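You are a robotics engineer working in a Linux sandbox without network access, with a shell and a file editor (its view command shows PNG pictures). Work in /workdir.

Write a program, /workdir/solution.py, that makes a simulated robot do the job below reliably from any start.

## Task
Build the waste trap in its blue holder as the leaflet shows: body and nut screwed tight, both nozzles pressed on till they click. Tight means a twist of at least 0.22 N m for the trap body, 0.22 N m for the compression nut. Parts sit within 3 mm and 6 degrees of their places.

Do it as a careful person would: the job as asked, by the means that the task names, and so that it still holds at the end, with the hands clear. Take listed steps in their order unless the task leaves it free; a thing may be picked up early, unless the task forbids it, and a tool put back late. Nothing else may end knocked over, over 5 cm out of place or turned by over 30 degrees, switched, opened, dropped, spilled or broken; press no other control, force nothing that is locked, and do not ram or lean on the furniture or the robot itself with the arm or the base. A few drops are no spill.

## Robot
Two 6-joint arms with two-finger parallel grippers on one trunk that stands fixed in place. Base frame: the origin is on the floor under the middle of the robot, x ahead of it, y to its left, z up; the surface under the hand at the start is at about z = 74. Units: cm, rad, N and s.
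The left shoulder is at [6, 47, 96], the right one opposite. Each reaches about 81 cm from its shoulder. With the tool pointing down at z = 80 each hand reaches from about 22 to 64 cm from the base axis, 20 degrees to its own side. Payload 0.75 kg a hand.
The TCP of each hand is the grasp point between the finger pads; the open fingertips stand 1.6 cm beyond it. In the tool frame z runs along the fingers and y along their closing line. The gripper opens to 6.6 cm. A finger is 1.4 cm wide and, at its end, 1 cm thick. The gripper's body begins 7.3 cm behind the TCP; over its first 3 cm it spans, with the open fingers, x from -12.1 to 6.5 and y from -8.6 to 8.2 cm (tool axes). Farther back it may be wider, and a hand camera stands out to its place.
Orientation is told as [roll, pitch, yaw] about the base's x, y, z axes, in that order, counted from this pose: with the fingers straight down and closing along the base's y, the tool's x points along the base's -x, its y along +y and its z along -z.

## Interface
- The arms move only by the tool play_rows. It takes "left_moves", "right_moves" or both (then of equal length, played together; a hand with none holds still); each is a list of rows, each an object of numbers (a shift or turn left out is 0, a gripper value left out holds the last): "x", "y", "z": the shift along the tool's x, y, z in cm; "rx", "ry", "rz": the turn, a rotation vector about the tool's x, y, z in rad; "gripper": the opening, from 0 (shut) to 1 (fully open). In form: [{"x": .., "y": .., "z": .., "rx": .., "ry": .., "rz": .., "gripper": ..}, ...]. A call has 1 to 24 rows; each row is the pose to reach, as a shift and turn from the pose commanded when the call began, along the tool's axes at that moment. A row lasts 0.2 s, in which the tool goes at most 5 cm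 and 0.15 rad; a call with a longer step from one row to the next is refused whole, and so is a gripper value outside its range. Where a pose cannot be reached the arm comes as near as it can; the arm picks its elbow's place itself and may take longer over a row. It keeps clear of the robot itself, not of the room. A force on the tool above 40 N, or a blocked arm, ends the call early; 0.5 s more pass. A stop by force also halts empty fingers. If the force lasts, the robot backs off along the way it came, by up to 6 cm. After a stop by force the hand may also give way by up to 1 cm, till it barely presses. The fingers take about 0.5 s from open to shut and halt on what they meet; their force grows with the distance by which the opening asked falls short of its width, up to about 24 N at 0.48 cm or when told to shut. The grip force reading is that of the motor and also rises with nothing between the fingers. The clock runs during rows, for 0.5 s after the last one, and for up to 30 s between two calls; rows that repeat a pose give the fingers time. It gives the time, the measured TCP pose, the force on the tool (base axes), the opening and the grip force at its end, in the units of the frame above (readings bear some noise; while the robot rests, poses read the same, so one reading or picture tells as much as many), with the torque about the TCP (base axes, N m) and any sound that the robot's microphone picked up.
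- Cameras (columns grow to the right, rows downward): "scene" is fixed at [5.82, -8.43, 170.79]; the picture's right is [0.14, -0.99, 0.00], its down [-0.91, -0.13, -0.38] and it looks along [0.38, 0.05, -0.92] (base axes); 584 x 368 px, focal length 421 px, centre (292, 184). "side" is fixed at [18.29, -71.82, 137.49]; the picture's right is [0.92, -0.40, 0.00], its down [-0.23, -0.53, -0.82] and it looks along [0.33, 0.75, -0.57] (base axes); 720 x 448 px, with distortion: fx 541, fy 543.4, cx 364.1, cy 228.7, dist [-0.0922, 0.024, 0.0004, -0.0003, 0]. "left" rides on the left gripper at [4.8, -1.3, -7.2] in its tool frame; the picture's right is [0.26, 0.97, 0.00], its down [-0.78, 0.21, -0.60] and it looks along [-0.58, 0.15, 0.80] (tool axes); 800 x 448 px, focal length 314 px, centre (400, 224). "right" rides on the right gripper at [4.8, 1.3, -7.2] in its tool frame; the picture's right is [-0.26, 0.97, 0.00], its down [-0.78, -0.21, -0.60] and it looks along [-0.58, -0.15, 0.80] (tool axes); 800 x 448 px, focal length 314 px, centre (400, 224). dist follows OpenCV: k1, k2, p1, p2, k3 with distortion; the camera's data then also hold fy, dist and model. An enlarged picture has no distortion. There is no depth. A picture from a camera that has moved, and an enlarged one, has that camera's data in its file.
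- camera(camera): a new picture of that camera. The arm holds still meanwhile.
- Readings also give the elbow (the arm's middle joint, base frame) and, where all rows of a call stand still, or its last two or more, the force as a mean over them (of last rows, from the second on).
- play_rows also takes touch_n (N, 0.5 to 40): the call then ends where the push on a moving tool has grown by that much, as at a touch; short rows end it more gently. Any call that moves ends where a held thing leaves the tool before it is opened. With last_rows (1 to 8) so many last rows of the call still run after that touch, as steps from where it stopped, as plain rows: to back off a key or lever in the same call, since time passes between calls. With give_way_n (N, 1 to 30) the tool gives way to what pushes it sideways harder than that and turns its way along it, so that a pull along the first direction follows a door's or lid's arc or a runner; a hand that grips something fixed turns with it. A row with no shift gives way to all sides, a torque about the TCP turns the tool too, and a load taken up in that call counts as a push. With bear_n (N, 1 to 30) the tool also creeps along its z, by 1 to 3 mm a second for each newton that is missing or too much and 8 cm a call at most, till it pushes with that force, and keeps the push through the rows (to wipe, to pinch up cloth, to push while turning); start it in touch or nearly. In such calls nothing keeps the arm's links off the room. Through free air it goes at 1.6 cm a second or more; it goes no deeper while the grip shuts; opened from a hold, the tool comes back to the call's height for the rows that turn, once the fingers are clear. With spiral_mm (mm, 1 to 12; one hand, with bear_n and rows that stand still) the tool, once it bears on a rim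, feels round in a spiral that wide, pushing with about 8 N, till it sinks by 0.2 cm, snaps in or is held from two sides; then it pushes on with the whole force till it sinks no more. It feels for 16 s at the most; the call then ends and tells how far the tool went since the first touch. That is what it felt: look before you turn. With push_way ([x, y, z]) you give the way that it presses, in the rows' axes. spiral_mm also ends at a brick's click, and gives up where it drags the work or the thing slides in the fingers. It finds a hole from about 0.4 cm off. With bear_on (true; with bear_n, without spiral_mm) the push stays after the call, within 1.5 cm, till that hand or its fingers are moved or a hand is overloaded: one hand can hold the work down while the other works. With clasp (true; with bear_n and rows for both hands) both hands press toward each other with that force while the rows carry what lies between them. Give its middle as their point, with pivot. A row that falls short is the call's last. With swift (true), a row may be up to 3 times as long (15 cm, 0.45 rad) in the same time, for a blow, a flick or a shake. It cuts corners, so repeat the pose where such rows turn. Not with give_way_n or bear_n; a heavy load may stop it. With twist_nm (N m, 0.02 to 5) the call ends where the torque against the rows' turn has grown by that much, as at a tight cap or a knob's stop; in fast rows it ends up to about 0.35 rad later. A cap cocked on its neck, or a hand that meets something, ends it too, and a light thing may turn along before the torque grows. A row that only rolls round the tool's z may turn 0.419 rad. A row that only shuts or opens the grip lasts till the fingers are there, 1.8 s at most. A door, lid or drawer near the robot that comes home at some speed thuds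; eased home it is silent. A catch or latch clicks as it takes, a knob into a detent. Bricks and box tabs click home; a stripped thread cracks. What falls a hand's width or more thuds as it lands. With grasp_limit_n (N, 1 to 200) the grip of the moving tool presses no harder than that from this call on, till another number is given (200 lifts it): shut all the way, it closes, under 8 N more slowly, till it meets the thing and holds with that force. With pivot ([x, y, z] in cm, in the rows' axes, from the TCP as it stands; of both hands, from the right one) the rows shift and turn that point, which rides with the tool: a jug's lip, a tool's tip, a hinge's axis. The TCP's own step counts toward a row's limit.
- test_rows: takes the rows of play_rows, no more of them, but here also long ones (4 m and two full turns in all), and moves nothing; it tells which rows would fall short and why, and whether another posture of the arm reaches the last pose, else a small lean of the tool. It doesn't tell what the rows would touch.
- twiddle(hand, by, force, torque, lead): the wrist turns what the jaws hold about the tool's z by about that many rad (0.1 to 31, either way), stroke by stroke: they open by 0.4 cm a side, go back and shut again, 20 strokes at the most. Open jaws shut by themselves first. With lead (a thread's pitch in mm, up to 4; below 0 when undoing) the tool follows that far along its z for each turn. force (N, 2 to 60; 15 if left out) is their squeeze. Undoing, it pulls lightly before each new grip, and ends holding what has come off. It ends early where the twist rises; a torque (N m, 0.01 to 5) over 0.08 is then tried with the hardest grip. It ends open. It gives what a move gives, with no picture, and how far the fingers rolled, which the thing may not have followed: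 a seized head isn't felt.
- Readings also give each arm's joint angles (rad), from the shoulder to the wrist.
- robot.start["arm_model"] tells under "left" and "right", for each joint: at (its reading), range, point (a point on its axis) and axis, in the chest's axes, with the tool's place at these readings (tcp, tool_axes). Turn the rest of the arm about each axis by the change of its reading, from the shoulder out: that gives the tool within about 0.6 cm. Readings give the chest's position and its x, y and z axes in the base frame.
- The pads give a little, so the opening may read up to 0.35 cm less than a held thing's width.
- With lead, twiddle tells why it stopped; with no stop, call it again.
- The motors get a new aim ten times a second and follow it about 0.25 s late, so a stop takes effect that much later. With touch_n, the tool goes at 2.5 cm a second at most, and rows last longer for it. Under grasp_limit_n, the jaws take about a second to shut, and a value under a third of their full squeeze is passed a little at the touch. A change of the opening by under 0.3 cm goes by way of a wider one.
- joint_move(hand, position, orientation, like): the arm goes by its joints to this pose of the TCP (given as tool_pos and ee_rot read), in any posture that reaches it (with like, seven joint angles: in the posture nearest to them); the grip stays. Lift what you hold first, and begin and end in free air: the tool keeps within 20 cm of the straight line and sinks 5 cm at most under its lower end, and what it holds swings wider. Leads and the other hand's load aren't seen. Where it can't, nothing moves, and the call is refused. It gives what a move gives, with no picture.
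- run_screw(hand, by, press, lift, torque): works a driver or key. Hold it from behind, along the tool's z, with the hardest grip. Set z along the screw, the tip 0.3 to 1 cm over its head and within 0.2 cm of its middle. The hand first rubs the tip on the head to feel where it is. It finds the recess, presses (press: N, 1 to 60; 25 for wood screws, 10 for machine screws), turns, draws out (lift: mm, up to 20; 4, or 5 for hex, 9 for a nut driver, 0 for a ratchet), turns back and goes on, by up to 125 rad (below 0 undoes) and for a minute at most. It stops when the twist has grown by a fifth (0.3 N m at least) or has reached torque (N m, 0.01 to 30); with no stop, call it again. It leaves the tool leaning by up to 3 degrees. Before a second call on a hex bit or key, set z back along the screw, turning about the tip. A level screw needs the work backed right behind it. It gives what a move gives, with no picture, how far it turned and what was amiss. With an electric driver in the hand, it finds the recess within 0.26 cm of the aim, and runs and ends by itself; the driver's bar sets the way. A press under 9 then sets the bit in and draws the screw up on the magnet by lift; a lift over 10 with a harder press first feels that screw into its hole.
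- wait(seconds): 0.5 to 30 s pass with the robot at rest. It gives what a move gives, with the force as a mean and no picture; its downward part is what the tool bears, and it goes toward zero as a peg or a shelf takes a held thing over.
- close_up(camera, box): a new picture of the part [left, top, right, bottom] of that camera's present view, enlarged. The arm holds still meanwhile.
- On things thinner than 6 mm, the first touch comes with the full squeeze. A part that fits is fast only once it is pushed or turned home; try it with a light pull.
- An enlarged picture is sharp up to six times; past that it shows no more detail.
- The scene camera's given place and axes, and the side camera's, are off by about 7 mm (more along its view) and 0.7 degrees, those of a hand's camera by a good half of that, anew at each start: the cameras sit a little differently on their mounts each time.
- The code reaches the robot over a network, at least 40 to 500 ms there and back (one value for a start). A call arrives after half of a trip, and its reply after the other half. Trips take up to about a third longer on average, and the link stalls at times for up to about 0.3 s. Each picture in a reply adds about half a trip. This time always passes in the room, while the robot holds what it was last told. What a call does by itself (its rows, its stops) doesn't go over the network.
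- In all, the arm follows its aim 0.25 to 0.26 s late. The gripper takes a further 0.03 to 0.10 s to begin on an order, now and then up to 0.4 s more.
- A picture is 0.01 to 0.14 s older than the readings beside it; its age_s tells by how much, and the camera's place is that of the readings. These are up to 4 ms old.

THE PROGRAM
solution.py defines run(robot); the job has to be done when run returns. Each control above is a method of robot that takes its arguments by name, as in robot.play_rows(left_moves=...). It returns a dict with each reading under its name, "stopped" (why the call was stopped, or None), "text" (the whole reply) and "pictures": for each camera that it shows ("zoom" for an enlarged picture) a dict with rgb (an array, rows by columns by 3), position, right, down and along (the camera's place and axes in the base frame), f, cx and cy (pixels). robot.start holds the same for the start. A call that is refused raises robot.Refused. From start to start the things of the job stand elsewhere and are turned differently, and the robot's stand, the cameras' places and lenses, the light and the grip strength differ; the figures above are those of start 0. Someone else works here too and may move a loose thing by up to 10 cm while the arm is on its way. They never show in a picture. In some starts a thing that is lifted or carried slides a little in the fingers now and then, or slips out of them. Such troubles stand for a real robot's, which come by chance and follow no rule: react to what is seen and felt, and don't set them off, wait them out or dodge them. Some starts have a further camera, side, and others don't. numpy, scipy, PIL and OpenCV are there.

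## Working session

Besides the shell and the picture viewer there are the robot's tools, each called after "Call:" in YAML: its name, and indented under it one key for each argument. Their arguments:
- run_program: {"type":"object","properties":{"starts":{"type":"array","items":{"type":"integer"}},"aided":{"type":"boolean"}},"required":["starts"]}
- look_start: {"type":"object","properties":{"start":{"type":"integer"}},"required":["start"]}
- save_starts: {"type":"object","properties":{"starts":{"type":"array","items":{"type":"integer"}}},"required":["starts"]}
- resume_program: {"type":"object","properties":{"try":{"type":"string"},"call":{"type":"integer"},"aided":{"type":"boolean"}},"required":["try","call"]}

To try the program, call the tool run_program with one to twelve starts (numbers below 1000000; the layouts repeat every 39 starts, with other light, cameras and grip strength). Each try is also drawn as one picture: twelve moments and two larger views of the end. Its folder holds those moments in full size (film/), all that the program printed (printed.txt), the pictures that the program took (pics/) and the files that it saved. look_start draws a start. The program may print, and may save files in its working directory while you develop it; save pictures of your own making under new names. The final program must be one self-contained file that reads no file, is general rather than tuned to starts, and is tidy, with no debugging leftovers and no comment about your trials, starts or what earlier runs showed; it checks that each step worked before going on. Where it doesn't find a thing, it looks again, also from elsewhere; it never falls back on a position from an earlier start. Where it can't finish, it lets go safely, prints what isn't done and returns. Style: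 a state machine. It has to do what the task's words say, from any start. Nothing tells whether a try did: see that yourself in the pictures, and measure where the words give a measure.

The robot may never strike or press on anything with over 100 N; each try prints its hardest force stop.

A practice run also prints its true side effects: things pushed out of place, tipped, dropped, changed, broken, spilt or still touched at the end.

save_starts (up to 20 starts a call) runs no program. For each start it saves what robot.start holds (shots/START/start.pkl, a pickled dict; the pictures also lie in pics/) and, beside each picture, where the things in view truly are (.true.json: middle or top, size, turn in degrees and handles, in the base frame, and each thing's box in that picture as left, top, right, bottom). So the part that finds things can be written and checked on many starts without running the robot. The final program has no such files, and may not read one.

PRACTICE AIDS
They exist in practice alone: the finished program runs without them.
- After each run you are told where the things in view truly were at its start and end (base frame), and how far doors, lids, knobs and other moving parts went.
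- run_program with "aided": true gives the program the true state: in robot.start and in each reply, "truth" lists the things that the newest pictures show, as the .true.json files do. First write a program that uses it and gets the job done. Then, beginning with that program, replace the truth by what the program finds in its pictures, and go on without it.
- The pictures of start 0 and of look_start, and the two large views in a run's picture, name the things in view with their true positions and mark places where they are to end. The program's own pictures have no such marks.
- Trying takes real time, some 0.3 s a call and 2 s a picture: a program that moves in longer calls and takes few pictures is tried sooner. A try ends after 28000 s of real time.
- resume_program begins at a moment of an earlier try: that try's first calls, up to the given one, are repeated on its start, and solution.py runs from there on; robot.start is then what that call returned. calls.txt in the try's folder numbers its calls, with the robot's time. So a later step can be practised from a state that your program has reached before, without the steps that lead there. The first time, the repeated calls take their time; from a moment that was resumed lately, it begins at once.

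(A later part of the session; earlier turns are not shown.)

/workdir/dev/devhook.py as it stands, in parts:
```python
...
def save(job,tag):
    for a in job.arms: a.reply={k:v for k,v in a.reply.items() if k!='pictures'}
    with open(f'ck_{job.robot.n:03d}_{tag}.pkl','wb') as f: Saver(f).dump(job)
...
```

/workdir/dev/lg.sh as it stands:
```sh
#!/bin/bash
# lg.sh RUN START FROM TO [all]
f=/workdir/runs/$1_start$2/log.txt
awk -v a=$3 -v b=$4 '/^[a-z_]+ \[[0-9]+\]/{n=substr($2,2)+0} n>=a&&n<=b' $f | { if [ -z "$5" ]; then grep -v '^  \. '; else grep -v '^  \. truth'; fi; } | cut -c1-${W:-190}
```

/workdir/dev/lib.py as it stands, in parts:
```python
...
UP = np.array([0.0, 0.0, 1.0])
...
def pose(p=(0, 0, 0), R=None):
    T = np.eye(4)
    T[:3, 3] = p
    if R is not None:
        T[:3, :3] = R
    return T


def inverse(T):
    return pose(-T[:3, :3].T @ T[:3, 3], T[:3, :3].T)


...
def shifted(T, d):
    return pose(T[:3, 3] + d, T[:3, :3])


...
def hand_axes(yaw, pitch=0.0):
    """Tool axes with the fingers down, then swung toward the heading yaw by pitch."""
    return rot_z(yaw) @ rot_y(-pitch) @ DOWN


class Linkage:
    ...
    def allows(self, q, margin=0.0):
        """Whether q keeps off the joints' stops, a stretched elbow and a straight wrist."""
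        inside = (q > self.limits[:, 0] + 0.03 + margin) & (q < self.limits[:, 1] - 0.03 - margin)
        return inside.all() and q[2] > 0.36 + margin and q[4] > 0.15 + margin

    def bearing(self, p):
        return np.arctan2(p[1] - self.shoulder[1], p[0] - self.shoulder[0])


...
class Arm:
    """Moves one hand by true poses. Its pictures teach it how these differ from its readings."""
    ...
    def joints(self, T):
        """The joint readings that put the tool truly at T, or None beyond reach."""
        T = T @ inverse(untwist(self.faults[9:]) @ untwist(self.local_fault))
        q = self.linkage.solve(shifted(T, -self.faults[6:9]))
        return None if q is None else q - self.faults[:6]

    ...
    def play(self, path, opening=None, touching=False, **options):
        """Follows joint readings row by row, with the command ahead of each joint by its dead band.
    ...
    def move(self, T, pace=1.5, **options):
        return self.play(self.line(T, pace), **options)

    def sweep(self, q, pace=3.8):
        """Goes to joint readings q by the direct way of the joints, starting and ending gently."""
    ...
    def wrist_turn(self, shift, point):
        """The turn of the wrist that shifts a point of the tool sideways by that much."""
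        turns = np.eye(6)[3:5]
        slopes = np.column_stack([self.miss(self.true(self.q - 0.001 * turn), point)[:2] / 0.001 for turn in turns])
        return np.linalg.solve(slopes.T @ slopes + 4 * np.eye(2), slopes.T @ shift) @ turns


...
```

```bash
cd /workdir; for s in 81 90 93; do echo == $s; awk '/^hover .*pipe/{on=1} /^fetch .*washer/{on=0} on' runs/024_start$s/log.txt | grep -E '^hover|touch|seated|Setback|snap|truth' | sed -E 's/.*truth.*(pipe [^;]*;).*/   T \1/' | cut -c1-130; done
```

```text
== 81
hover [276] t=637 pipe
  . touch [ 0.16 -0.05  7.8 ] lean 0.3 yaw 90 F [ 4.  4. -3.] op 4.09
  . touch [ 0.17 -0.11  6.61] lean 0.5 yaw 90 F [ -9. -11.  -4.] op 4.09
  . touch [0.03 0.02 5.83] lean 0.3 yaw 90 F [ 9. 11. -0.] op 4.09
  . touch [ 0.02 -0.03  4.74] lean 0.3 yaw 89 F [2. 2. 2.] op 4.09
  . touch [-0.11  0.12  3.97] lean 0.4 yaw 89 F [7. 8. 8.] op 4.09
  seated True pipe [0.02 0.03 4.02] lean 0.3 yaw 90 (seat 4.0)
   T pipe [ 0.2 -0.2] 83.7 t0 y90;
hover [301] t=698 valve
  . touch [ 0.11 -0.13  8.94] lean 0.3 yaw -15 F [  8. -10.   5.] op 1.09
  . touch [ 0.1  -0.16  8.16] lean 0.1 yaw -15 F [ 12. -15.   4.] op 1.09
  . touch [-0.   -0.25  7.96] lean 0.3 yaw -15 F [ 13. -16.   9.] op 1.09
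  seated True valve [ 0.02 -0.01  7.99] lean 0.1 yaw -17 (seat 8.0)
   T pipe [ 0.2 -0.3] 83.7 t0 y88;
hover [329] t=762 valve
  . touch [0.03 0.05 9.49] lean 0.5 yaw -60 F [-7. -5. -0.] op 1.07
  . touch [ 0.09 -0.    9.42] lean 0.5 yaw -60 F [-5. -3.  1.] op 1.07
  . touch [ 0.   -0.01  8.84] lean 0.4 yaw -61 F [-8. -5. -0.] op 1.07
  . touch [0.07 0.05 8.68] lean 0.4 yaw -60 F [-8. -4. -1.] op 1.07
  . touch [ 0.05 -0.02  8.56] lean 0.6 yaw -60 F [-8. -5. -0.] op 1.07
  . touch [ 0.06 -0.12  8.08] lean 0.4 yaw -60 F [-8. -4.  2.] op 1.07
  seated True valve [0.01 0.   8.01] lean 0.1 yaw -60 (seat 8.0)
   T pipe [ 0.2 -0.2] 83.7 t0 y89;
hover [361] t=834 nozzle
  . touch [ 0.14  0.3  10.45] lean 0.1 yaw 30 F [ 8. 10. -4.] op 1.89
  . touch [0.04 0.35 9.82] lean 0.4 yaw 30 F [ 6.  7. -4.] op 1.89
  . touch [0.11 0.36 9.19] lean 0.2 yaw 30 F [12. 14. -1.] op 1.89
  . touch [0.35 0.38 8.78] lean 0.4 yaw 30 F [5. 7. 7.] op 1.89
   ! [376]  | heard: snap
  . touch [0.39 0.45 8.45] lean 0.4 yaw 30 F [-0.  3.  5.] op 1.89
  seated True nozzle [ 0.01 -0.01  8.56] lean 1.6 yaw 35 (seat 8.55)
   T pipe [ 0.2 -0.3] 83.7 t0 y94;
hover [390] t=900 nozzle
  . touch [ 0.11  0.19 10.12] lean 0.4 yaw 0 F [-6. -6. -2.] op 1.89
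  . touch [0.05 0.15 9.46] lean 0.2 yaw -0 F [-7. -7. -2.] op 1.89
  . touch [-0.11 -0.15  8.94] lean 0.4 yaw -1 F [-5. -6.  1.] op 1.88
  . touch [-0.13 -0.27  8.57] lean 0.4 yaw -1 F [-6. -6.  2.] op 1.88
  . touch [-0.14 -0.39  8.52] lean 0.7 yaw -1 F [-0. -3.  9.] op 1.88
   ! [403]  | heard: snap
  . touch [-0.17 -0.5   8.36] lean 1.2 yaw -0 F [-5. -7. 12.] op 1.88
  seated True nozzle [ 0.01 -0.01  8.62] lean 1.1 yaw 4 (seat 8.55)
   T pipe [ 0.2 -0.2] 83.7 t0 y99;
  . touch [-0.12  0.05  4.21] lean 0.3 yaw 90 F [-3. -4.  1.] op 4.1
  . touch [-0.22  0.23  3.96] lean 0.6 yaw 89 F [-1.  1.  7.] op 4.09
  seated True pipe [-0.02  0.05  4.02] lean 0.2 yaw 91 (seat 4.0)
   T pipe [ 0.2 -0.2] 83.7 t0 y91;
== 90
hover [305] t=704 pipe
  . touch [-0.06  0.01  7.7 ] lean 0.5 yaw 90 F [ 0.  3. -2.] op 4.1
  . touch [-0.14 -0.01  7.33] lean 0.6 yaw 90 F [-13. -17.  -5.] op 4.1
  . touch [-0.09 -0.    6.68] lean 0.4 yaw 90 F [ -9. -14.  -6.] op 4.1
  . touch [-0.12  0.08  5.78] lean 0.5 yaw 90 F [ -9. -12.  -5.] op 4.1
  . touch [-0.08 -0.02  4.55] lean 0.3 yaw 90 F [-7. -9. -6.] op 4.07
  . touch [-0.23  0.04  3.96] lean 0.6 yaw 90 F [-2. -4. -1.] op 4.07
  seated True pipe [-0.04  0.05  4.04] lean 0.1 yaw 89 (seat 4.0)
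   T pipe [ 0.1 -0.1] 83.7 t0 y89;
hover [333] t=774 valve
  . touch [ 0.04 -0.05  8.88] lean 0.2 yaw -0 F [ 4. -4.  4.] op 1.07
  . touch [ 0.08 -0.04  8.09] lean 0.2 yaw -1 F [-0.  1.  3.] op 1.07
  seated True valve [-0.01  0.01  8.02] lean 0.1 yaw -1 (seat 8.0)
   T pipe [ 0.  -0.1] 83.7 t0 y89;
hover [360] t=834 valve
  . touch [0.06 0.17 9.03] lean 0.1 yaw 15 F [ 1.  0. -4.] op 1.07
  . touch [0.15 0.08 8.29] lean 0.5 yaw 15 F [-1. -1. -6.] op 1.07
  . touch [ 0.16 -0.03  8.  ] lean 0.6 yaw 15 F [ 6.  9. -0.] op 1.07
  seated True valve [-0.    0.04  7.99] lean 0.2 yaw 14 (seat 8.0)
   T pipe [ 0. -0.] 83.7 t0 y88;
hover [390] t=901 nozzle
  . touch [ 0.15  0.03 10.01] lean 0.6 yaw -0 F [11. -8.  3.] op 1.85
  . touch [ 0.13 -0.1   9.24] lean 0.2 yaw -0 F [10. -9.  3.] op 1.85
  . touch [ 0.11 -0.23  8.92] lean 0.3 yaw -0 F [ 9. -6.  6.] op 1.85
  . touch [ 0.07 -0.3   8.79] lean 0.8 yaw -0 F [ 8. -5.  6.] op 1.85
   ! [405]  | heard: snap
  . touch [-0.03 -0.07  8.5 ] lean 0.4 yaw -0 F [ 9. -8.  5.] op 1.85
  seated True nozzle [-0.01 -0.02  8.62] lean 0.9 yaw 3 (seat 8.55)
   T pipe [ 0.1 -0.2] 83.7 t0 y91;
hover [423] t=974 nozzle
>> Setback: there is no clear way
  . touch [-13.16   1.16  -9.51] lean 0.4 yaw 60 F [-4. -2.  4.] op 1.85
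  . touch [-13.16   1.16  -9.51] lean 0.4 yaw 60 F [-7. -4.  8.] op 1.85
  . touch [-13.14   1.15  -9.51] lean 0.3 yaw 60 F [-17. -11.  10.] op 1.85
  . touch [-13.08   1.1   -9.52] lean 0.1 yaw 60 F [ 3. -0. 10.] op 1.85
hover [449] t=1029 nozzle
  . touch [-0.09  0.16 10.2 ] lean 0.4 yaw 60 F [ 3.  4. -6.] op 1.83
  . touch [-0.01  0.03  9.82] lean 0.1 yaw 60 F [-2. -3. -6.] op 1.83
  . touch [ 0.02 -0.04  9.25] lean 0.3 yaw 60 F [ 6.  8. -3.] op 1.83
  . touch [-0.   -0.21  9.01] lean 0.5 yaw 59 F [ 3.  5. -3.] op 1.83
  . touch [-0.13 -0.27  8.87] lean 0.7 yaw 60 F [ 7.  9. -0.] op 1.83
  . touch [-0.19 -0.13  9.  ] lean 0.6 yaw 60 F [-8. -9. -2.] op 1.83
  . touch [-0.07 -0.56  8.89] lean 0.8 yaw 59 F [ -9. -14.  -1.] op 1.83
  . touch [-0.08 -0.65  8.82] lean 0.8 yaw 59 F [-10. -14.  -1.] op 1.82
  . touch [-0.1  -0.66  8.79] lean 0.9 yaw 59 F [ -9. -14.  -1.] op 1.8
  . touch [-0.2  -0.48  8.78] lean 0.6 yaw 59 F [14. 17.  3.] op 1.8
  . touch [-0.15 -0.7   8.66] lean 1.4 yaw 59 F [3. 1. 9.] op 1.8
   ! [470]  | heard: snap
  . touch [-0.03 -0.77  8.41] lean 1.8 yaw 59 F [ 6.  6. 15.] op 1.8
  seated True nozzle [ 0.09 -0.39  8.58] lean 1.5 yaw 63 (seat 8.55)
   T pipe [ 0. -0.] 83.7 t0 y98;
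  . touch [0.02 0.04 4.03] lean 0.1 yaw 90 F [ 15. -17.   6.] op 4.09
  . touch [0.06 0.11 4.04] lean 0.7 yaw 90 F [-3.  3. -1.] op 4.09
  seated True pipe [0.05 0.06 4.04] lean 0.5 yaw 90 (seat 4.0)
   T pipe [ 0. -0.] 83.7 t0 y90;
== 93
hover [311] t=728 pipe
  . touch [-0.03  0.01  7.31] lean 0.4 yaw 90 F [ 4. 19. -5.] op 4.08
  . touch [ 0.01 -0.    5.89] lean 0.6 yaw 90 F [ 4. 18. -4.] op 4.08
  . touch [ 0.02 -0.01  4.53] lean 0.3 yaw 90 F [ 4. 18. -5.] op 4.08
  . touch [-0.04  0.15  3.98] lean 0.6 yaw 90 F [ 2. 12. -2.] op 4.08
  seated True pipe [-0.01  0.05  4.02] lean 0.2 yaw 91 (seat 4.0)
   T pipe [ 0.3 -0.2] 83.7 t0 y90;
hover [339] t=796 valve
  . touch [0.05 0.1  9.01] lean 0.1 yaw 30 F [-2. -1.  2.] op 1.07
  . touch [-0.02  0.06  8.53] lean 0.0 yaw 30 F [-1. -2. -6.] op 1.07
  . touch [0.14 0.02 7.93] lean 0.0 yaw 30 F [4. 7. 5.] op 1.07
  seated True valve [0.02 0.04 7.97] lean 0.1 yaw 30 (seat 8.0)
   T pipe [ 0.2 -0.2] 83.7 t0 y90;
hover [363] t=848 valve
  . touch [ 0.18 -0.01  8.97] lean 0.2 yaw 0 F [4. 6. 4.] op 1.05
  . touch [0.05 0.24 8.2 ] lean 0.3 yaw 0 F [2. 2. 3.] op 1.05
  . touch [ 0.12 -0.13  8.02] lean 0.4 yaw 0 F [1. 2. 7.] op 1.05
  seated True valve [0.04 0.01 8.  ] lean 0.1 yaw -0 (seat 8.0)
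   T pipe [ 0.3 -0.1] 83.7 t0 y89;
hover [390] t=905 nozzle
  . touch [ 0.06 -0.06 11.2 ] lean 0.5 yaw 60 F [11. 20.  5.] op 1.81
  . touch [-0.06  0.04 10.34] lean 0.1 yaw 60 F [10. 19.  3.] op 1.81
  . touch [ 0.03 -0.07 10.12] lean 0.2 yaw 60 F [2. 4. 4.] op 1.81
  . touch [-0.04  0.02  9.62] lean 0.4 yaw 60 F [ -9. -13.  -3.] op 1.81
  . touch [0.05 0.16 9.17] lean 0.3 yaw 61 F [-5. -7. -2.] op 1.81
  . touch [0.1  0.01 9.06] lean 0.3 yaw 60 F [1. 2. 4.] op 1.81
  . touch [0.18 0.17 8.83] lean 0.5 yaw 60 F [3. 7. 2.] op 1.81
  . touch [0.07 0.1  8.83] lean 0.1 yaw 60 F [-5. -8.  2.] op 1.81
  . touch [0.25 0.07 8.73] lean 0.7 yaw 60 F [ 8. 15.  5.] op 1.81
  . touch [ 0.18 -0.03  8.77] lean 0.5 yaw 60 F [3. 9. 3.] op 1.81
  . touch [ 0.15 -0.06  8.88] lean 0.5 yaw 60 F [ 6. 10.  5.] op 1.81
  . touch [ 0.2  -0.13  8.97] lean 0.8 yaw 60 F [0. 2. 4.] op 1.81
  . touch [0.04 0.11 8.84] lean 0.4 yaw 61 F [11. 20.  3.] op 1.81
  . touch [0.28 0.29 8.7 ] lean 0.9 yaw 61 F [ 6. 10. 10.] op 1.81
  . touch [0.56 0.18 8.59] lean 1.8 yaw 61 F [ 8. 14. 13.] op 1.81
   ! [416]  | heard: snap
  . touch [0.65 0.32 8.3 ] lean 2.0 yaw 61 F [-6. -7.  8.] op 1.81
  seated True nozzle [0.03 0.23 8.63] lean 5.1 yaw 64 (seat 8.55)
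   T pipe [ 0.2 -0.3] 83.7 t0 y96;
hover [433] t=1003 nozzle
  . touch [-0.    0.01 10.32] lean 0.1 yaw 30 F [ 6. 10.  3.] op 1.86
  . touch [-0.01 -0.05  9.38] lean 0.4 yaw 30 F [-1. -1.  0.] op 1.86
  . touch [-0.12 -0.28  8.93] lean 0.2 yaw 30 F [-2. -4.  4.] op 1.86
  . touch [-0.22 -0.32  8.7 ] lean 0.3 yaw 30 F [-4. -8.  6.] op 1.86
  . touch [-0.17 -0.36  8.49] lean 0.2 yaw 30 F [2. 1. 8.] op 1.86
  . touch [-0.17 -0.44  8.49] lean 0.3 yaw 30 F [-4. -6.  6.] op 1.86
   ! [450]  | heard: snap
  . touch [-0.13 -0.57  8.36] lean 0.7 yaw 30 F [ 5.  4. 17.] op 1.86
  seated True nozzle [ 0.04 -0.21  8.67] lean 2.1 yaw 32 (seat 8.55)
   T pipe [ 0.2 -0.1] 83.7 t0 y101;
  . touch [ 0.07 -0.07  3.98] lean 0.2 yaw 91 F [ 3. -6. -1.] op 4.05
  . touch [0.29 0.13 3.95] lean 0.9 yaw 90 F [  6. -10.  14.] op 4.04
  seated True pipe [0.1  0.07 3.99] lean 0.2 yaw 90 (seat 4.0)
   T pipe [ 0.3 -0.2] 83.7 t0 y89;
```

```bash
cd /workdir; ls runs | head -30
```

```text
001_start0
003_start8
004_start8
005_start8
007_start8
008_start0
008_start1
008_start12
008_start14
008_start15
008_start19
008_start20
008_start21
008_start22
008_start23
008_start6
008_start9
009_start1
009_start14
010_start1
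010_start14
010_start9
011_start19
011_start2
012_start19
012_start3
013_start19
014_start19
014_start2
014_start3
```

```bash
cd /workdir; bash dev/lg.sh 024 88 352 445 all | grep -v ' look ' | head -90
```

```text
hover [352] t=813 valve
>> Setback: there is no clear way
recover [352] t=813 valve
set_down [353] t=817 valve
  . pin valve 0.48
  . touch [20.3  -7.66 -9.73] lean 0.3 yaw 45 F [-8.  3.  5.] op 1.05
  . pin valve 0.60
choose [362] t=834 valve
  plan left score -0.87 pitch 11 detour False from [48.45 21.72 75.4 ] lean 1 valve to [41.8   1.09 91.77] lean 0 cpu 1.6
fetch [362] t=834 valve
  . pin valve 0.63
  . pin valve 0.68
  . grip 1.06 of 1.2 [ 0.03 -0.05  0.08]
  . pin valve 0.50
hover [370] t=851 valve
  . pin valve 0.43
  . pin valve 0.37
  . after [ 0.02 -0.04 10.06] lean 0.2 yaw 15 F [-9. 11. -5.] op 1.06
insert [377] t=868 valve
  . touch [-0.13 -0.03  8.96] lean 0.1 yaw 14 F [-2.  3.  1.] op 1.06
  . touch [-0.21 -0.08  8.33] lean 0.3 yaw 14 F [ 4. -3.  4.] op 1.06
  . touch [-0.26 -0.04  7.79] lean 0.3 yaw 14 F [ 4. -4.  5.] op 1.06
  . after [-0.26 -0.04  7.79] lean 0.3 yaw 14 F [ 4. -4.  5.] op 1.06
release [380] t=877 valve
   ! [383] stopped in row 3 (left hand): the held thing left the tool | 
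>> Setback: the left hand was stopped on its way
recover [383] t=880 valve
search [386] t=886 valve
choose [394] t=891 valve
  plan left score -1.82 pitch 11 detour False from [41.8   0.72 92.91] lean 1 valve to [41.74  1.06 91.76] lean 0 cpu 0.9
fetch [394] t=891 valve
  . pin valve 0.45
  . pin valve 0.33
  . grip 2.3 of 1.2 [ 0.03 -0.09 -0.02]
>> Setback: the fingers haven't got the valve as they should
recover [404] t=914 valve
search [407] t=919 valve
  search valve: None
choose [415] t=924 valve
  plan right score -1.90 pitch 20 detour False from [41.53  0.78 92.9 ] lean 1 valve to [41.39  1.   91.75] lean 0 cpu 0.9
fetch [415] t=924 valve
  . pin valve 0.49
  . pin valve 0.48
  . grip 2.27 of 1.2 [-0.05  0.04 -0.03]
>> Setback: the fingers haven't got the valve as they should
recover [422] t=946 valve
search [425] t=951 valve
choose [433] t=956 valve
  plan left score -1.48 pitch 16 detour False from [41.63  1.23 92.91] lean 1 valve to [41.62  0.99 91.74] lean 0 cpu 3.5
fetch [433] t=956 valve
  . pin valve 0.39
  ? pin valve 0.21
  . grip 1.08 of 1.2 [-0.02 -0.07  0.46]
insert [444] t=982 valve
  . touch [-0.28  0.14  7.68] lean 0.2 yaw 13 F [ 5. -6.  1.] op 1.08
  . after [-0.28  0.14  7.68] lean 0.2 yaw 13 F [ 5. -6.  1.] op 1.08
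release [445] t=985 valve
```

```bash
cd /workdir; bash dev/lg.sh 024 85 455 505 all | cut -c1-150| head -50;  bash dev/lg.sh 024 88 452 594 all | cut -c1-130 | grep -v 'touch' | head -90
```

```text
check [458] t=1041 nozzle
  . look 459 l [ 0.   -0.03 -0.01] [-0.1 -0.   0. ] 
  . pin nozzle 0.43
  seated True nozzle [ 0.01 -0.02  8.6 ] lean 0.9 yaw 31 (seat 8.55)
choose [459] t=1041 nozzle
  plan right score -0.78 pitch 40 detour False from [ 52.27 -13.37  76.19] lean 0 nozzle to [46.3   6.95 92.34] lean 0 cpu 0.8
fetch [459] t=1041 nozzle
  . look 462 r [-0.02 -0.03 -0.02] [ 0.3  0.1 -0.2] 
  . pin nozzle 0.39
  . look 464 r [-0.    0.01 -0.02] [ 0.1  0.  -0. ] 
  . pin nozzle 0.35
  . grip 1.84 of 2.08 [-0.07  0.   -0.11]
  . look 468 r [-0.   -0.02  0.02] [ 0.1 -0.   0. ] 
  ? pin nozzle 0.26
hover [468] t=1063 nozzle
  . look 472 r [-0.06 -0.11 -0.02] [ 0.2 -0.3  0.1] 
  . pin nozzle 0.37
  . look 474 r [-0.03  0.01  0.01] [ 0. -0.  0.] 
  . pin nozzle 0.36
  . after [-0.05 -0.03 11.19] lean 0.8 yaw 105 F [ 2.  2. -3.] op 1.84
insert [478] t=1086 nozzle
  . touch [ 0.    0.06 10.71] lean 0.4 yaw 105 F [-5. -8. -4.] op 1.84
  . touch [ 0.02 -0.02 10.49] lean 0.4 yaw 105 F [ -9. -11.  -5.] op 1.84
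  . touch [ 0.04 -0.02  9.93] lean 0.3 yaw 105 F [-7. -7. -5.] op 1.84
  . touch [-0.06 -0.04  9.58] lean 0.5 yaw 105 F [-4. -5. -4.] op 1.84
  . touch [-0.09 -0.09  9.57] lean 0.8 yaw 105 F [ -8. -10.  -4.] op 1.84
  . touch [ 0.04 -0.04  9.61] lean 1.0 yaw 105 F [-5. -7. -5.] op 1.84
  . touch [-0.08 -0.32  9.46] lean 0.8 yaw 105 F [-12. -16.  -1.] op 1.84
  . touch [-0.06  0.    9.62] lean 0.4 yaw 105 F [ -9. -12.  -4.] op 1.84
  . touch [-0.06 -0.25  9.95] lean 1.0 yaw 105 F [ -8. -11.  -4.] op 1.84
  . touch [-0.07 -0.37  9.68] lean 0.8 yaw 105 F [-14. -17.  -4.] op 1.84
  . touch [-0.06 -0.13  9.55] lean 0.6 yaw 105 F [-6. -6. -3.] op 1.84
  . touch [-0.13 -0.21  9.62] lean 1.0 yaw 105 F [-7. -9. -5.] op 1.84
  . touch [-0.07 -0.23  9.54] lean 0.7 yaw 105 F [-14. -16.  -2.] op 1.84
  . touch [-0.03 -0.32  9.56] lean 0.8 yaw 105 F [-11. -14.  -1.] op 1.84
  . touch [ 0.   -0.5   9.51] lean 1.2 yaw 104 F [-12. -16.  -0.] op 1.84
  . look 494 r [0.1  0.05 0.  ] [ 0.1  0.  -0. ] 
  . pin nozzle 0.34
  . after [ 0.   -0.4   9.44] lean 0.8 yaw 105 F [-12. -16.  -0.] op 1.84
press [494] t=1134 nozzle
  . touch [-0.13 -0.29  9.37] lean 0.6 yaw 105 F [-0. -1.  3.] op 1.84
  . touch [ 0.01 -0.37  9.41] lean 1.2 yaw 104 F [4. 6. 9.] op 1.84
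  . touch [ 0.05 -0.52  9.41] lean 1.7 yaw 105 F [ -7. -10.   7.] op 1.84
  . touch [ 0.07 -0.63  9.44] lean 2.2 yaw 105 F [ 2.  1. 11.] op 1.84
  . touch [ 0.03 -0.75  9.43] lean 2.8 yaw 105 F [ -7. -10.  11.] op 1.84
  . after [ 0.03 -0.75  9.43] lean 2.8 yaw 105 F [ -7. -10.  11.] op 1.84
release [499] t=1147 nozzle
check [503] t=1154 nozzle
  . look 504 r [-0.12 -0.09 -0.02] [-0.1  0.   0.1] nozzle[0.05 0.04 0.18] [-0.4  0.4  0. ]
  ? pin nozzle 0.14 -> 0.20 moved [ 0.29  0.21 -0.17] lean 1->7
hover [461] t=1020 nozzle
  . look 464 r [-0.02 -0.03 -0.  ] [ 0.1 -0.  -0.1] 
  . pin nozzle 0.34
  . look 466 r [-0.01 -0.01 -0.01] [-0.   0.1  0. ] 
  . pin nozzle 0.33
  . after [-0.   -0.   11.35] lean 0.3 yaw -60 F [-1. -3. -4.] op 1.87
insert [468] t=1038 nozzle
  . look 581 r [ 0.03 -0.05  0.01] [0. 0. 0.] nozzle[ 0.11 -0.1  -0.07] [-0.2 -0.1 -0. ]
  ? pin nozzle 0.17 -> 0.29 moved [-0.09 -0.14 -0.27] lean 1->8
  . after [-0.22 -0.26  9.58] lean 7.9 yaw -60 F [-10. -13.  -1.] op 1.81
press [581] t=1386 nozzle
  . after [ 0.61 -0.07  9.39] lean 2.6 yaw -60 F [-2.  1. 10.] op 1.8
release [586] t=1400 nozzle
check [590] t=1406 nozzle
  . look 591 r [-0.07 -0.04  0.01] [ 0.  0. -0.] 
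  ? pin nozzle 0.15
>> Setback: the nozzle isn't at its place
recover [591] t=1406 nozzle
search [594] t=1412 nozzle
  search nozzle: None
```

```bash
cd /workdir; bash dev/lg.sh 024 88 468 470 all | cut -c1-130 | head -30; python3 - <<'E'
from PIL import Image
fs=['85/v_472','85/v_474','85/v_494','85/v_504','88/v_464','88/v_466','88/v_581','88/v_591']
W=Image.new('RGB',(2000,1000))
for i,f in enumerate(fs):
    im=Image.open(f'runs/024_start{f}.jpg').crop((270,20,550,300)).resize((500,500),Image.LANCZOS).point(lambda v:int(255*(v/255)**0.7)); W.paste(im,(500*(i%4),500*(i//4)))
W.save('/tmp/m.png')
E
```

```text
insert [468] t=1038 nozzle
  . touch [-0.02 -0.12 11.3 ] lean 0.6 yaw -60 F [-11. -14.  -4.] op 1.87
  . touch [-0.06 -0.16 10.96] lean 0.6 yaw -60 F [-11. -13.  -1.] op 1.87
  . touch [ 0.02 -0.03 11.14] lean 0.5 yaw -61 F [-11. -14.  -4.] op 1.87
  . touch [-0.07 -0.19 10.96] lean 0.6 yaw -61 F [-12. -17.  -4.] op 1.87
  . touch [ 0.05 -0.08 10.69] lean 0.4 yaw -60 F [-7. -9. -5.] op 1.87
  . touch [ 0.05 -0.09 11.1 ] lean 0.7 yaw -60 F [-12. -14.  -4.] op 1.87
  . touch [-0.04 -0.18 10.92] lean 0.8 yaw -60 F [-11. -15.  -4.] op 1.87
  . touch [ 0.03 -0.14 11.41] lean 0.8 yaw -61 F [-13. -17.  -4.] op 1.87
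  . touch [-0.04 -0.22 10.9 ] lean 0.8 yaw -60 F [-13. -16.  -3.] op 1.87
  . touch [-0.02 -0.08 11.08] lean 0.6 yaw -60 F [-10. -13.  -4.] op 1.87
  . touch [-0.05 -0.12 10.95] lean 0.6 yaw -60 F [-7. -9. -1.] op 1.87
  . touch [ 0.   -0.3  10.68] lean 0.6 yaw -61 F [-12. -16.  -3.] op 1.87
  . touch [ 0.03 -0.07 10.76] lean 0.6 yaw -60 F [-10. -14.  -4.] op 1.84
  . touch [ 0.01 -0.13 10.68] lean 0.6 yaw -60 F [-12. -17.  -4.] op 1.84
  . touch [-0.14 -0.35 10.45] lean 0.5 yaw -61 F [-12. -16.  -4.] op 1.84
  . touch [-0.03 -0.1  10.51] lean 0.4 yaw -60 F [ -9. -11.  -4.] op 1.84
  . touch [-0.06 -0.18 10.44] lean 0.6 yaw -60 F [-12. -16.  -4.] op 1.84
  . touch [-0.1  -0.33 10.21] lean 0.5 yaw -61 F [ -8. -11.  -0.] op 1.84
  . touch [ 0.01 -0.19 10.78] lean 0.8 yaw -60 F [-12. -16.  -3.] op 1.84
  . touch [-0.08 -0.25 10.72] lean 0.5 yaw -60 F [-13. -16.  -4.] op 1.84
  . touch [-0.12 -0.42 10.44] lean 0.4 yaw -61 F [-12. -15.  -4.] op 1.84
  . touch [-0.03 -0.18 10.53] lean 0.6 yaw -60 F [ -9. -13.  -5.] op 1.84
  . touch [-0.04 -0.21 10.4 ] lean 0.6 yaw -61 F [-12. -17.  -3.] op 1.84
  . touch [-0.07 -0.34 10.19] lean 0.8 yaw -61 F [-12. -15.  -2.] op 1.84
  . touch [ 0.04 -0.13 10.6 ] lean 0.8 yaw -60 F [-12. -15.  -3.] op 1.84
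  . touch [-0.05 -0.14 10.48] lean 0.6 yaw -60 F [-13. -16.  -3.] op 1.84
  . touch [-0.07 -0.35 10.28] lean 0.3 yaw -61 F [-12. -15.  -2.] op 1.84
  . touch [ 0.06 -0.09 10.88] lean 0.8 yaw -60 F [-13. -17.  -4.] op 1.84
  . touch [-0.03 -0.18 10.83] lean 0.5 yaw -61 F [-12. -16.  -3.] op 1.84
```

View /tmp/m.png

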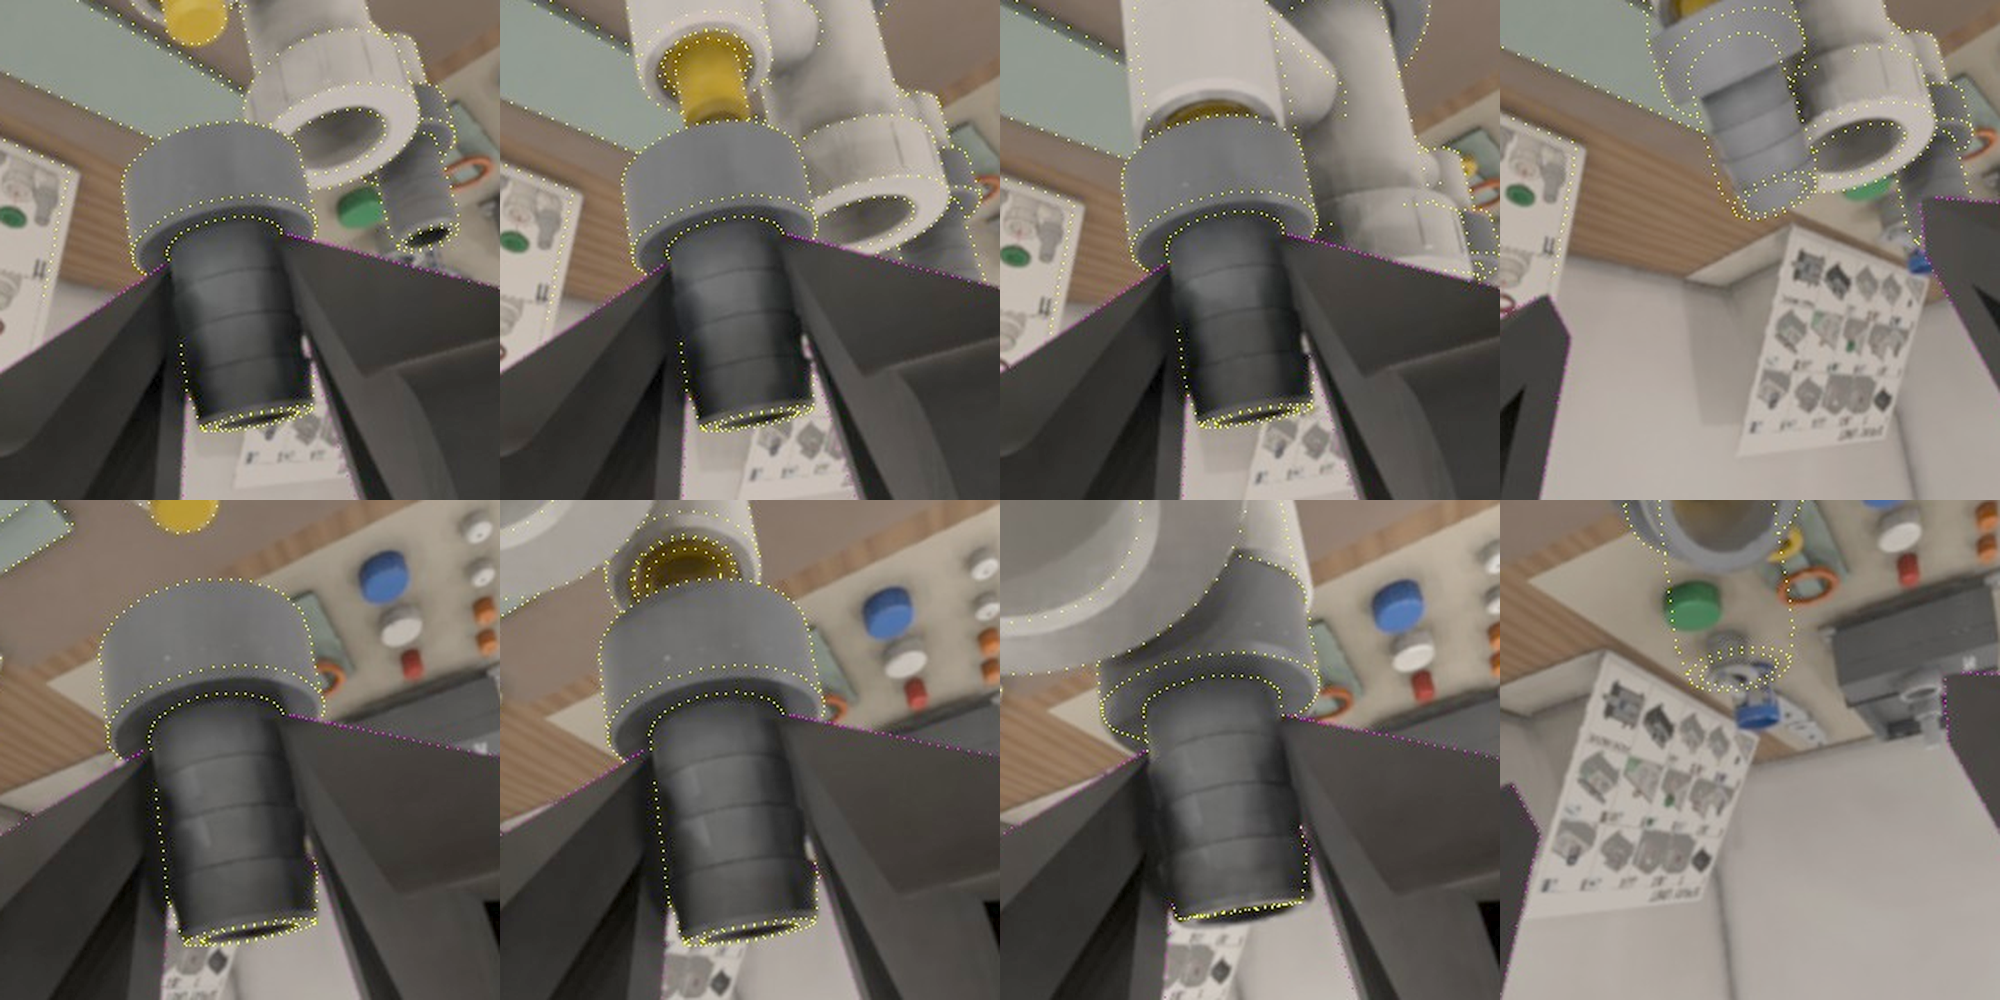

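```bash
cd /workdir/dev; cp -r . /tmp/dev_bak_b 2>/dev/null; mkdir -p bak/b; cp p[0-9a-z]_*.py devhook.py bak/b/; cat p[0-9a-z]_*.py > lib.py; cat > exp1.py <<'E'

import pickle
def run(robot):
    arms=[Arm(robot,s) for s in ('left','right')]; data=[]
    for a in arms: a.sweep(a.home)
    dice=np.random.default_rng(int(abs(robot.start['left_tool_pos'][0])*100))
    for a in arms:
        old=a.command
        def command(c,*x,a=a,old=old,**k):
            q0=a.q; r=old(c,*x,**k); data.append(dict(kind='cmd',side=a.side,q0=q0,c=np.array(c),q=a.q,F=a.force,M=a.moment,sense=a.linkage.sense)); return r
        a.command=command
        n=0
        while n<5:
            p=np.array([dice.uniform(35,48),np.sign(a.linkage.shoulder[1])*dice.uniform(-8,18),dice.uniform(94,97)])
            T=pose(p,hand_axes(a.linkage.bearing(p)+dice.uniform(-1,1),dice.choice([0.1,0.1,0.35,0.7])))
            qs=[a.joints(shifted(T,h*UP)) for h in (0,4.5)]
            if any(q is None or not a.linkage.allows(q,.04) for q in qs): continue
            n+=1
            a.sweep(qs[1]); a.move(shifted(T,3*UP),0.6); trim=np.zeros(6); foot=inverse(T)@np.r_[p-2.5*UP,1]; foot=foot[:3]
            for k in range(6):
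                miss=a.miss(T,foot)
                if k: trim=trim+a.wrist_turn(-0.8*miss[:2],foot)
                q=a.joints(shifted(T,(miss[2]-0.5)*UP))+trim
                a.play([(a.q+q)/2,q,q],touching=True)
                data.append(dict(kind='stroke',side=a.side,n=n,k=k,before=miss,after=a.miss(T,foot),q=a.q,goal=q))
            a.move(shifted(T,4*UP),0.8)
        a.sweep(a.home)
    pickle.dump(data,open('data.pkl','wb'))
E
cat lib.py exp1.py > ../solution.py
```

```text
(no output)
```

Call:
run_program:
  starts: [88,85,80,79]
  aided: true

```text
start 88: the program ran to its end; ended at 169 s after 94 calls; force stops 0; side effects: none; picture: runs/025_start88/film.png
truly, at the start (base frame, cm): trap bottom middle [40.6, 20.9, 76.8], turned -101.0 degrees; crumb catcher middle [31.9, 18.4, 76.5], turned 143.0 degrees; large seal middle [58.5, 21.0, 75.8], turned -90.0 degrees; cone washer middle [60.8, 11.8, 75.2], turned 59.0 degrees; inlet pipe middle [57.5, -3.3, 80.5], turned -32.0 degrees; check valve middle [49.8, 5.6, 75.4], turned -70.0 degrees; check valve middle [33.8, -17.9, 75.4], turned -66.0 degrees; inlet washer middle [42.2, -5.3, 74.6], turned -147.0 degrees; trap body middle [51.9, 32.1, 77.9], turned -97.0 degrees; compression nut middle [31.9, -3.7, 75.1], turned 124.0 degrees; hose nozzle middle [40.1, -18.7, 76.2], turned 68.0 degrees; hose nozzle middle [44.0, -13.1, 76.2], turned -165.0 degrees; white jet middle [33.7, 39.4, 74.6], turned -90.0 degrees; cloth rail middle [39.9, -32.7, 74.7], turned -90.0 degrees; parts board middle [58.5, 6.0, 75.5], turned -90.0 degrees; hub nut middle [40.0, 40.0, 74.9], turned -90.0 degrees
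truly, at the end (base frame, cm): trap bottom middle [40.6, 20.9, 76.8], turned -101.0 degrees; crumb catcher middle [31.9, 18.4, 76.5], turned 143.0 degrees; large seal middle [58.5, 21.0, 75.8], turned -90.0 degrees; cone washer middle [60.8, 11.8, 75.2], turned 59.0 degrees; inlet pipe middle [57.5, -3.3, 80.5], turned -32.0 degrees; check valve middle [49.8, 5.6, 75.4], turned -70.0 degrees; check valve middle [33.8, -17.9, 75.4], turned -66.0 degrees; inlet washer middle [42.2, -5.3, 74.6], turned -147.0 degrees; trap body middle [51.9, 32.1, 77.9], turned -97.0 degrees; compression nut middle [31.9, -3.7, 75.1], turned 124.0 degrees; hose nozzle middle [40.1, -18.7, 76.2], turned 68.0 degrees; hose nozzle middle [44.0, -13.1, 76.2], turned -165.0 degrees; white jet middle [33.7, 44.1, 74.6], turned -90.0 degrees; orange jet middle [33.7, 48.8, 74.8], turned -90.0 degrees; white jet middle [33.7, 39.4, 74.6], turned -90.0 degrees; orange jet middle [33.7, 53.5, 74.8], turned -90.0 degrees

start 85: the program ran to its end; ended at 186 s after 94 calls; force stops 0; side effects: none; picture: runs/025_start85/film.png
truly, at the start (base frame, cm): trap bottom middle [42.5, 33.9, 76.8], turned -157.0 degrees; crumb catcher middle [50.8, 35.2, 76.5], turned -143.0 degrees; large seal middle [63.7, 32.2, 75.8], turned -86.0 degrees; cone washer middle [61.9, 16.9, 75.2], turned 36.0 degrees; inlet pipe middle [58.2, -6.3, 79.7], turned -176.0 degrees; check valve middle [36.0, -15.1, 75.4], turned -123.0 degrees; check valve middle [41.5, -15.4, 75.4], turned -3.0 degrees; inlet washer middle [54.4, 1.2, 74.6], turned -172.0 degrees; trap body middle [53.8, 22.4, 77.9], turned -99.0 degrees; compression nut middle [41.3, -3.0, 75.1], turned 15.0 degrees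; hose nozzle middle [52.7, -13.9, 76.2], turned 159.0 degrees; hose nozzle middle [35.4, 17.9, 76.2], turned -129.0 degrees; white jet middle [38.7, 44.4, 74.6], turned -90.0 degrees; hub nut middle [45.0, 45.0, 74.9], turned -90.0 degrees; white jet middle [38.7, 49.1, 74.6], turned -90.0 degrees; bearing washer middle [53.0, 45.8, 75.7], turned -90.0 degrees
truly, at the end (base frame, cm): trap bottom middle [42.5, 33.9, 76.8], turned -157.0 degrees; crumb catcher middle [50.8, 35.2, 76.5], turned -143.0 degrees; large seal middle [63.7, 32.2, 75.8], turned -86.0 degrees; cone washer middle [61.9, 16.9, 75.2], turned 36.0 degrees; inlet pipe middle [58.2, -6.3, 79.7], turned -176.0 degrees; check valve middle [36.0, -15.1, 75.4], turned -123.0 degrees; check valve middle [41.5, -15.4, 75.4], turned -3.0 degrees; inlet washer middle [54.4, 1.2, 74.6], turned -172.0 degrees; trap body middle [53.8, 22.4, 77.9], turned -99.0 degrees; compression nut middle [41.3, -3.0, 75.1], turned 15.0 degrees; hose nozzle middle [52.7, -13.9, 76.2], turned 159.0 degrees; hose nozzle middle [35.4, 17.9, 76.2], turned -129.0 degrees; white jet middle [38.7, 44.4, 74.6], turned -90.0 degrees; white jet middle [38.7, 49.1, 74.6], turned -90.0 degrees; orange jet middle [38.7, 53.8, 74.8], turned -90.0 degrees; orange jet middle [38.7, 58.5, 74.8], turned -90.0 degrees

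start 80: the program ran to its end; ended at 169 s after 94 calls; force stops 0; side effects: none; picture: runs/025_start80/film.png
truly, at the start (base frame, cm): trap bottom middle [34.1, 14.0, 76.8], turned 10.0 degrees; crumb catcher middle [44.2, 15.7, 76.5], turned -27.0 degrees; large seal middle [58.5, 6.0, 75.8], turned -90.0 degrees; cone washer middle [50.8, -5.8, 74.4], turned 82.0 degrees; inlet pipe middle [48.1, -16.1, 79.7], turned 170.0 degrees; check valve middle [33.3, -8.1, 75.4], turned 124.0 degrees; check valve middle [33.1, -0.5, 75.4], turned 132.0 degrees; inlet washer middle [36.2, -22.1, 74.6], turned 16.0 degrees; trap body middle [46.0, 6.8, 77.9], turned -19.0 degrees; compression nut middle [53.4, -34.0, 75.1], turned 16.0 degrees; hose nozzle middle [35.2, 4.9, 76.2], turned -33.0 degrees; hose nozzle middle [40.4, -33.4, 76.2], turned 91.0 degrees; white jet middle [33.7, 24.4, 74.6], turned -90.0 degrees; hub nut middle [40.0, 25.0, 74.9], turned -90.0 degrees; white jet middle [33.7, 29.1, 74.6], turned -90.0 degrees; orange jet middle [33.7, 33.8, 74.8], turned -90.0 degrees
truly, at the end (base frame, cm): trap bottom middle [34.1, 14.0, 76.8], turned 10.0 degrees; crumb catcher middle [44.2, 15.7, 76.5], turned -27.0 degrees; large seal middle [58.5, 6.0, 75.8], turned -90.0 degrees; cone washer middle [50.8, -5.8, 74.4], turned 82.0 degrees; inlet pipe middle [48.1, -16.1, 79.7], turned 170.0 degrees; check valve middle [33.3, -8.1, 75.4], turned 124.0 degrees; check valve middle [33.1, -0.5, 75.4], turned 132.0 degrees; inlet washer middle [36.2, -22.1, 74.6], turned 16.0 degrees; trap body middle [46.0, 6.8, 77.9], turned -19.0 degrees; compression nut middle [53.4, -34.0, 75.1], turned 16.0 degrees; hose nozzle middle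 [35.2, 4.9, 76.2], turned -33.0 degrees; hose nozzle middle [40.4, -33.4, 76.2], turned 91.0 degrees; orange jet middle [33.7, 38.5, 74.8], turned -90.0 degrees; orange jet middle [33.7, 33.8, 74.8], turned -90.0 degrees; drain valve middle [40.0, 37.0, 75.1], turned -90.0 degrees; white jet middle [33.7, 29.1, 74.6], turned -90.0 degrees

start 79: the program ran to its end; ended at 189 s after 94 calls; force stops 0; side effects: none; picture: runs/025_start79/film.png
truly, at the start (base frame, cm): trap bottom middle [33.1, 22.4, 76.8], turned 54.0 degrees; crumb catcher middle [35.5, 13.6, 76.5], turned 151.0 degrees; large seal middle [53.8, 20.0, 75.8], turned -92.0 degrees; cone washer middle [57.6, 7.1, 75.1], turned -74.0 degrees; inlet pipe middle [56.3, -8.3, 80.5], turned 102.0 degrees; check valve middle [62.0, -19.5, 75.4], turned -99.0 degrees; check valve middle [45.0, -9.6, 75.4], turned -78.0 degrees; inlet washer middle [42.4, 14.9, 74.6], turned -69.0 degrees; trap body middle [28.6, 4.0, 77.9], turned 42.0 degrees; compression nut middle [36.7, -17.3, 75.1], turned 74.0 degrees; hose nozzle middle [55.1, -20.7, 76.2], turned 85.0 degrees; hose nozzle middle [32.2, -24.6, 76.2], turned -152.0 degrees; cloth rail middle [34.9, -37.7, 74.7], turned -90.0 degrees; hub nut middle [35.0, 35.0, 74.9], turned -90.0 degrees; white jet middle [28.7, 34.4, 74.6], turned -90.0 degrees; caddy frame middle [50.5, -41.0, 77.0], turned -93.0 degrees
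truly, at the end (base frame, cm): trap bottom middle [33.1, 22.4, 76.8], turned 54.0 degrees; crumb catcher middle [35.5, 13.6, 76.5], turned 151.0 degrees; large seal middle [53.8, 20.0, 75.8], turned -92.0 degrees; cone washer middle [57.6, 7.1, 75.1], turned -74.0 degrees; inlet pipe middle [56.3, -8.3, 80.5], turned 102.0 degrees; check valve middle [62.0, -19.5, 75.4], turned -99.0 degrees; check valve middle [45.0, -9.6, 75.4], turned -78.0 degrees; inlet washer middle [42.4, 14.9, 74.6], turned -69.0 degrees; trap body middle [28.6, 4.0, 77.9], turned 42.0 degrees; compression nut middle [36.7, -17.3, 75.1], turned 74.0 degrees; hose nozzle middle [55.1, -20.7, 76.2], turned 85.0 degrees; hose nozzle middle [32.2, -24.6, 76.2], turned -152.0 degrees; orange jet middle [28.7, 43.8, 74.8], turned -90.0 degrees; orange jet middle [28.7, 48.5, 74.8], turned -90.0 degrees; white jet middle [28.7, 39.1, 74.6], turned -90.0 degrees; drain valve middle [35.0, 47.0, 75.1], turned -90.0 degrees
```

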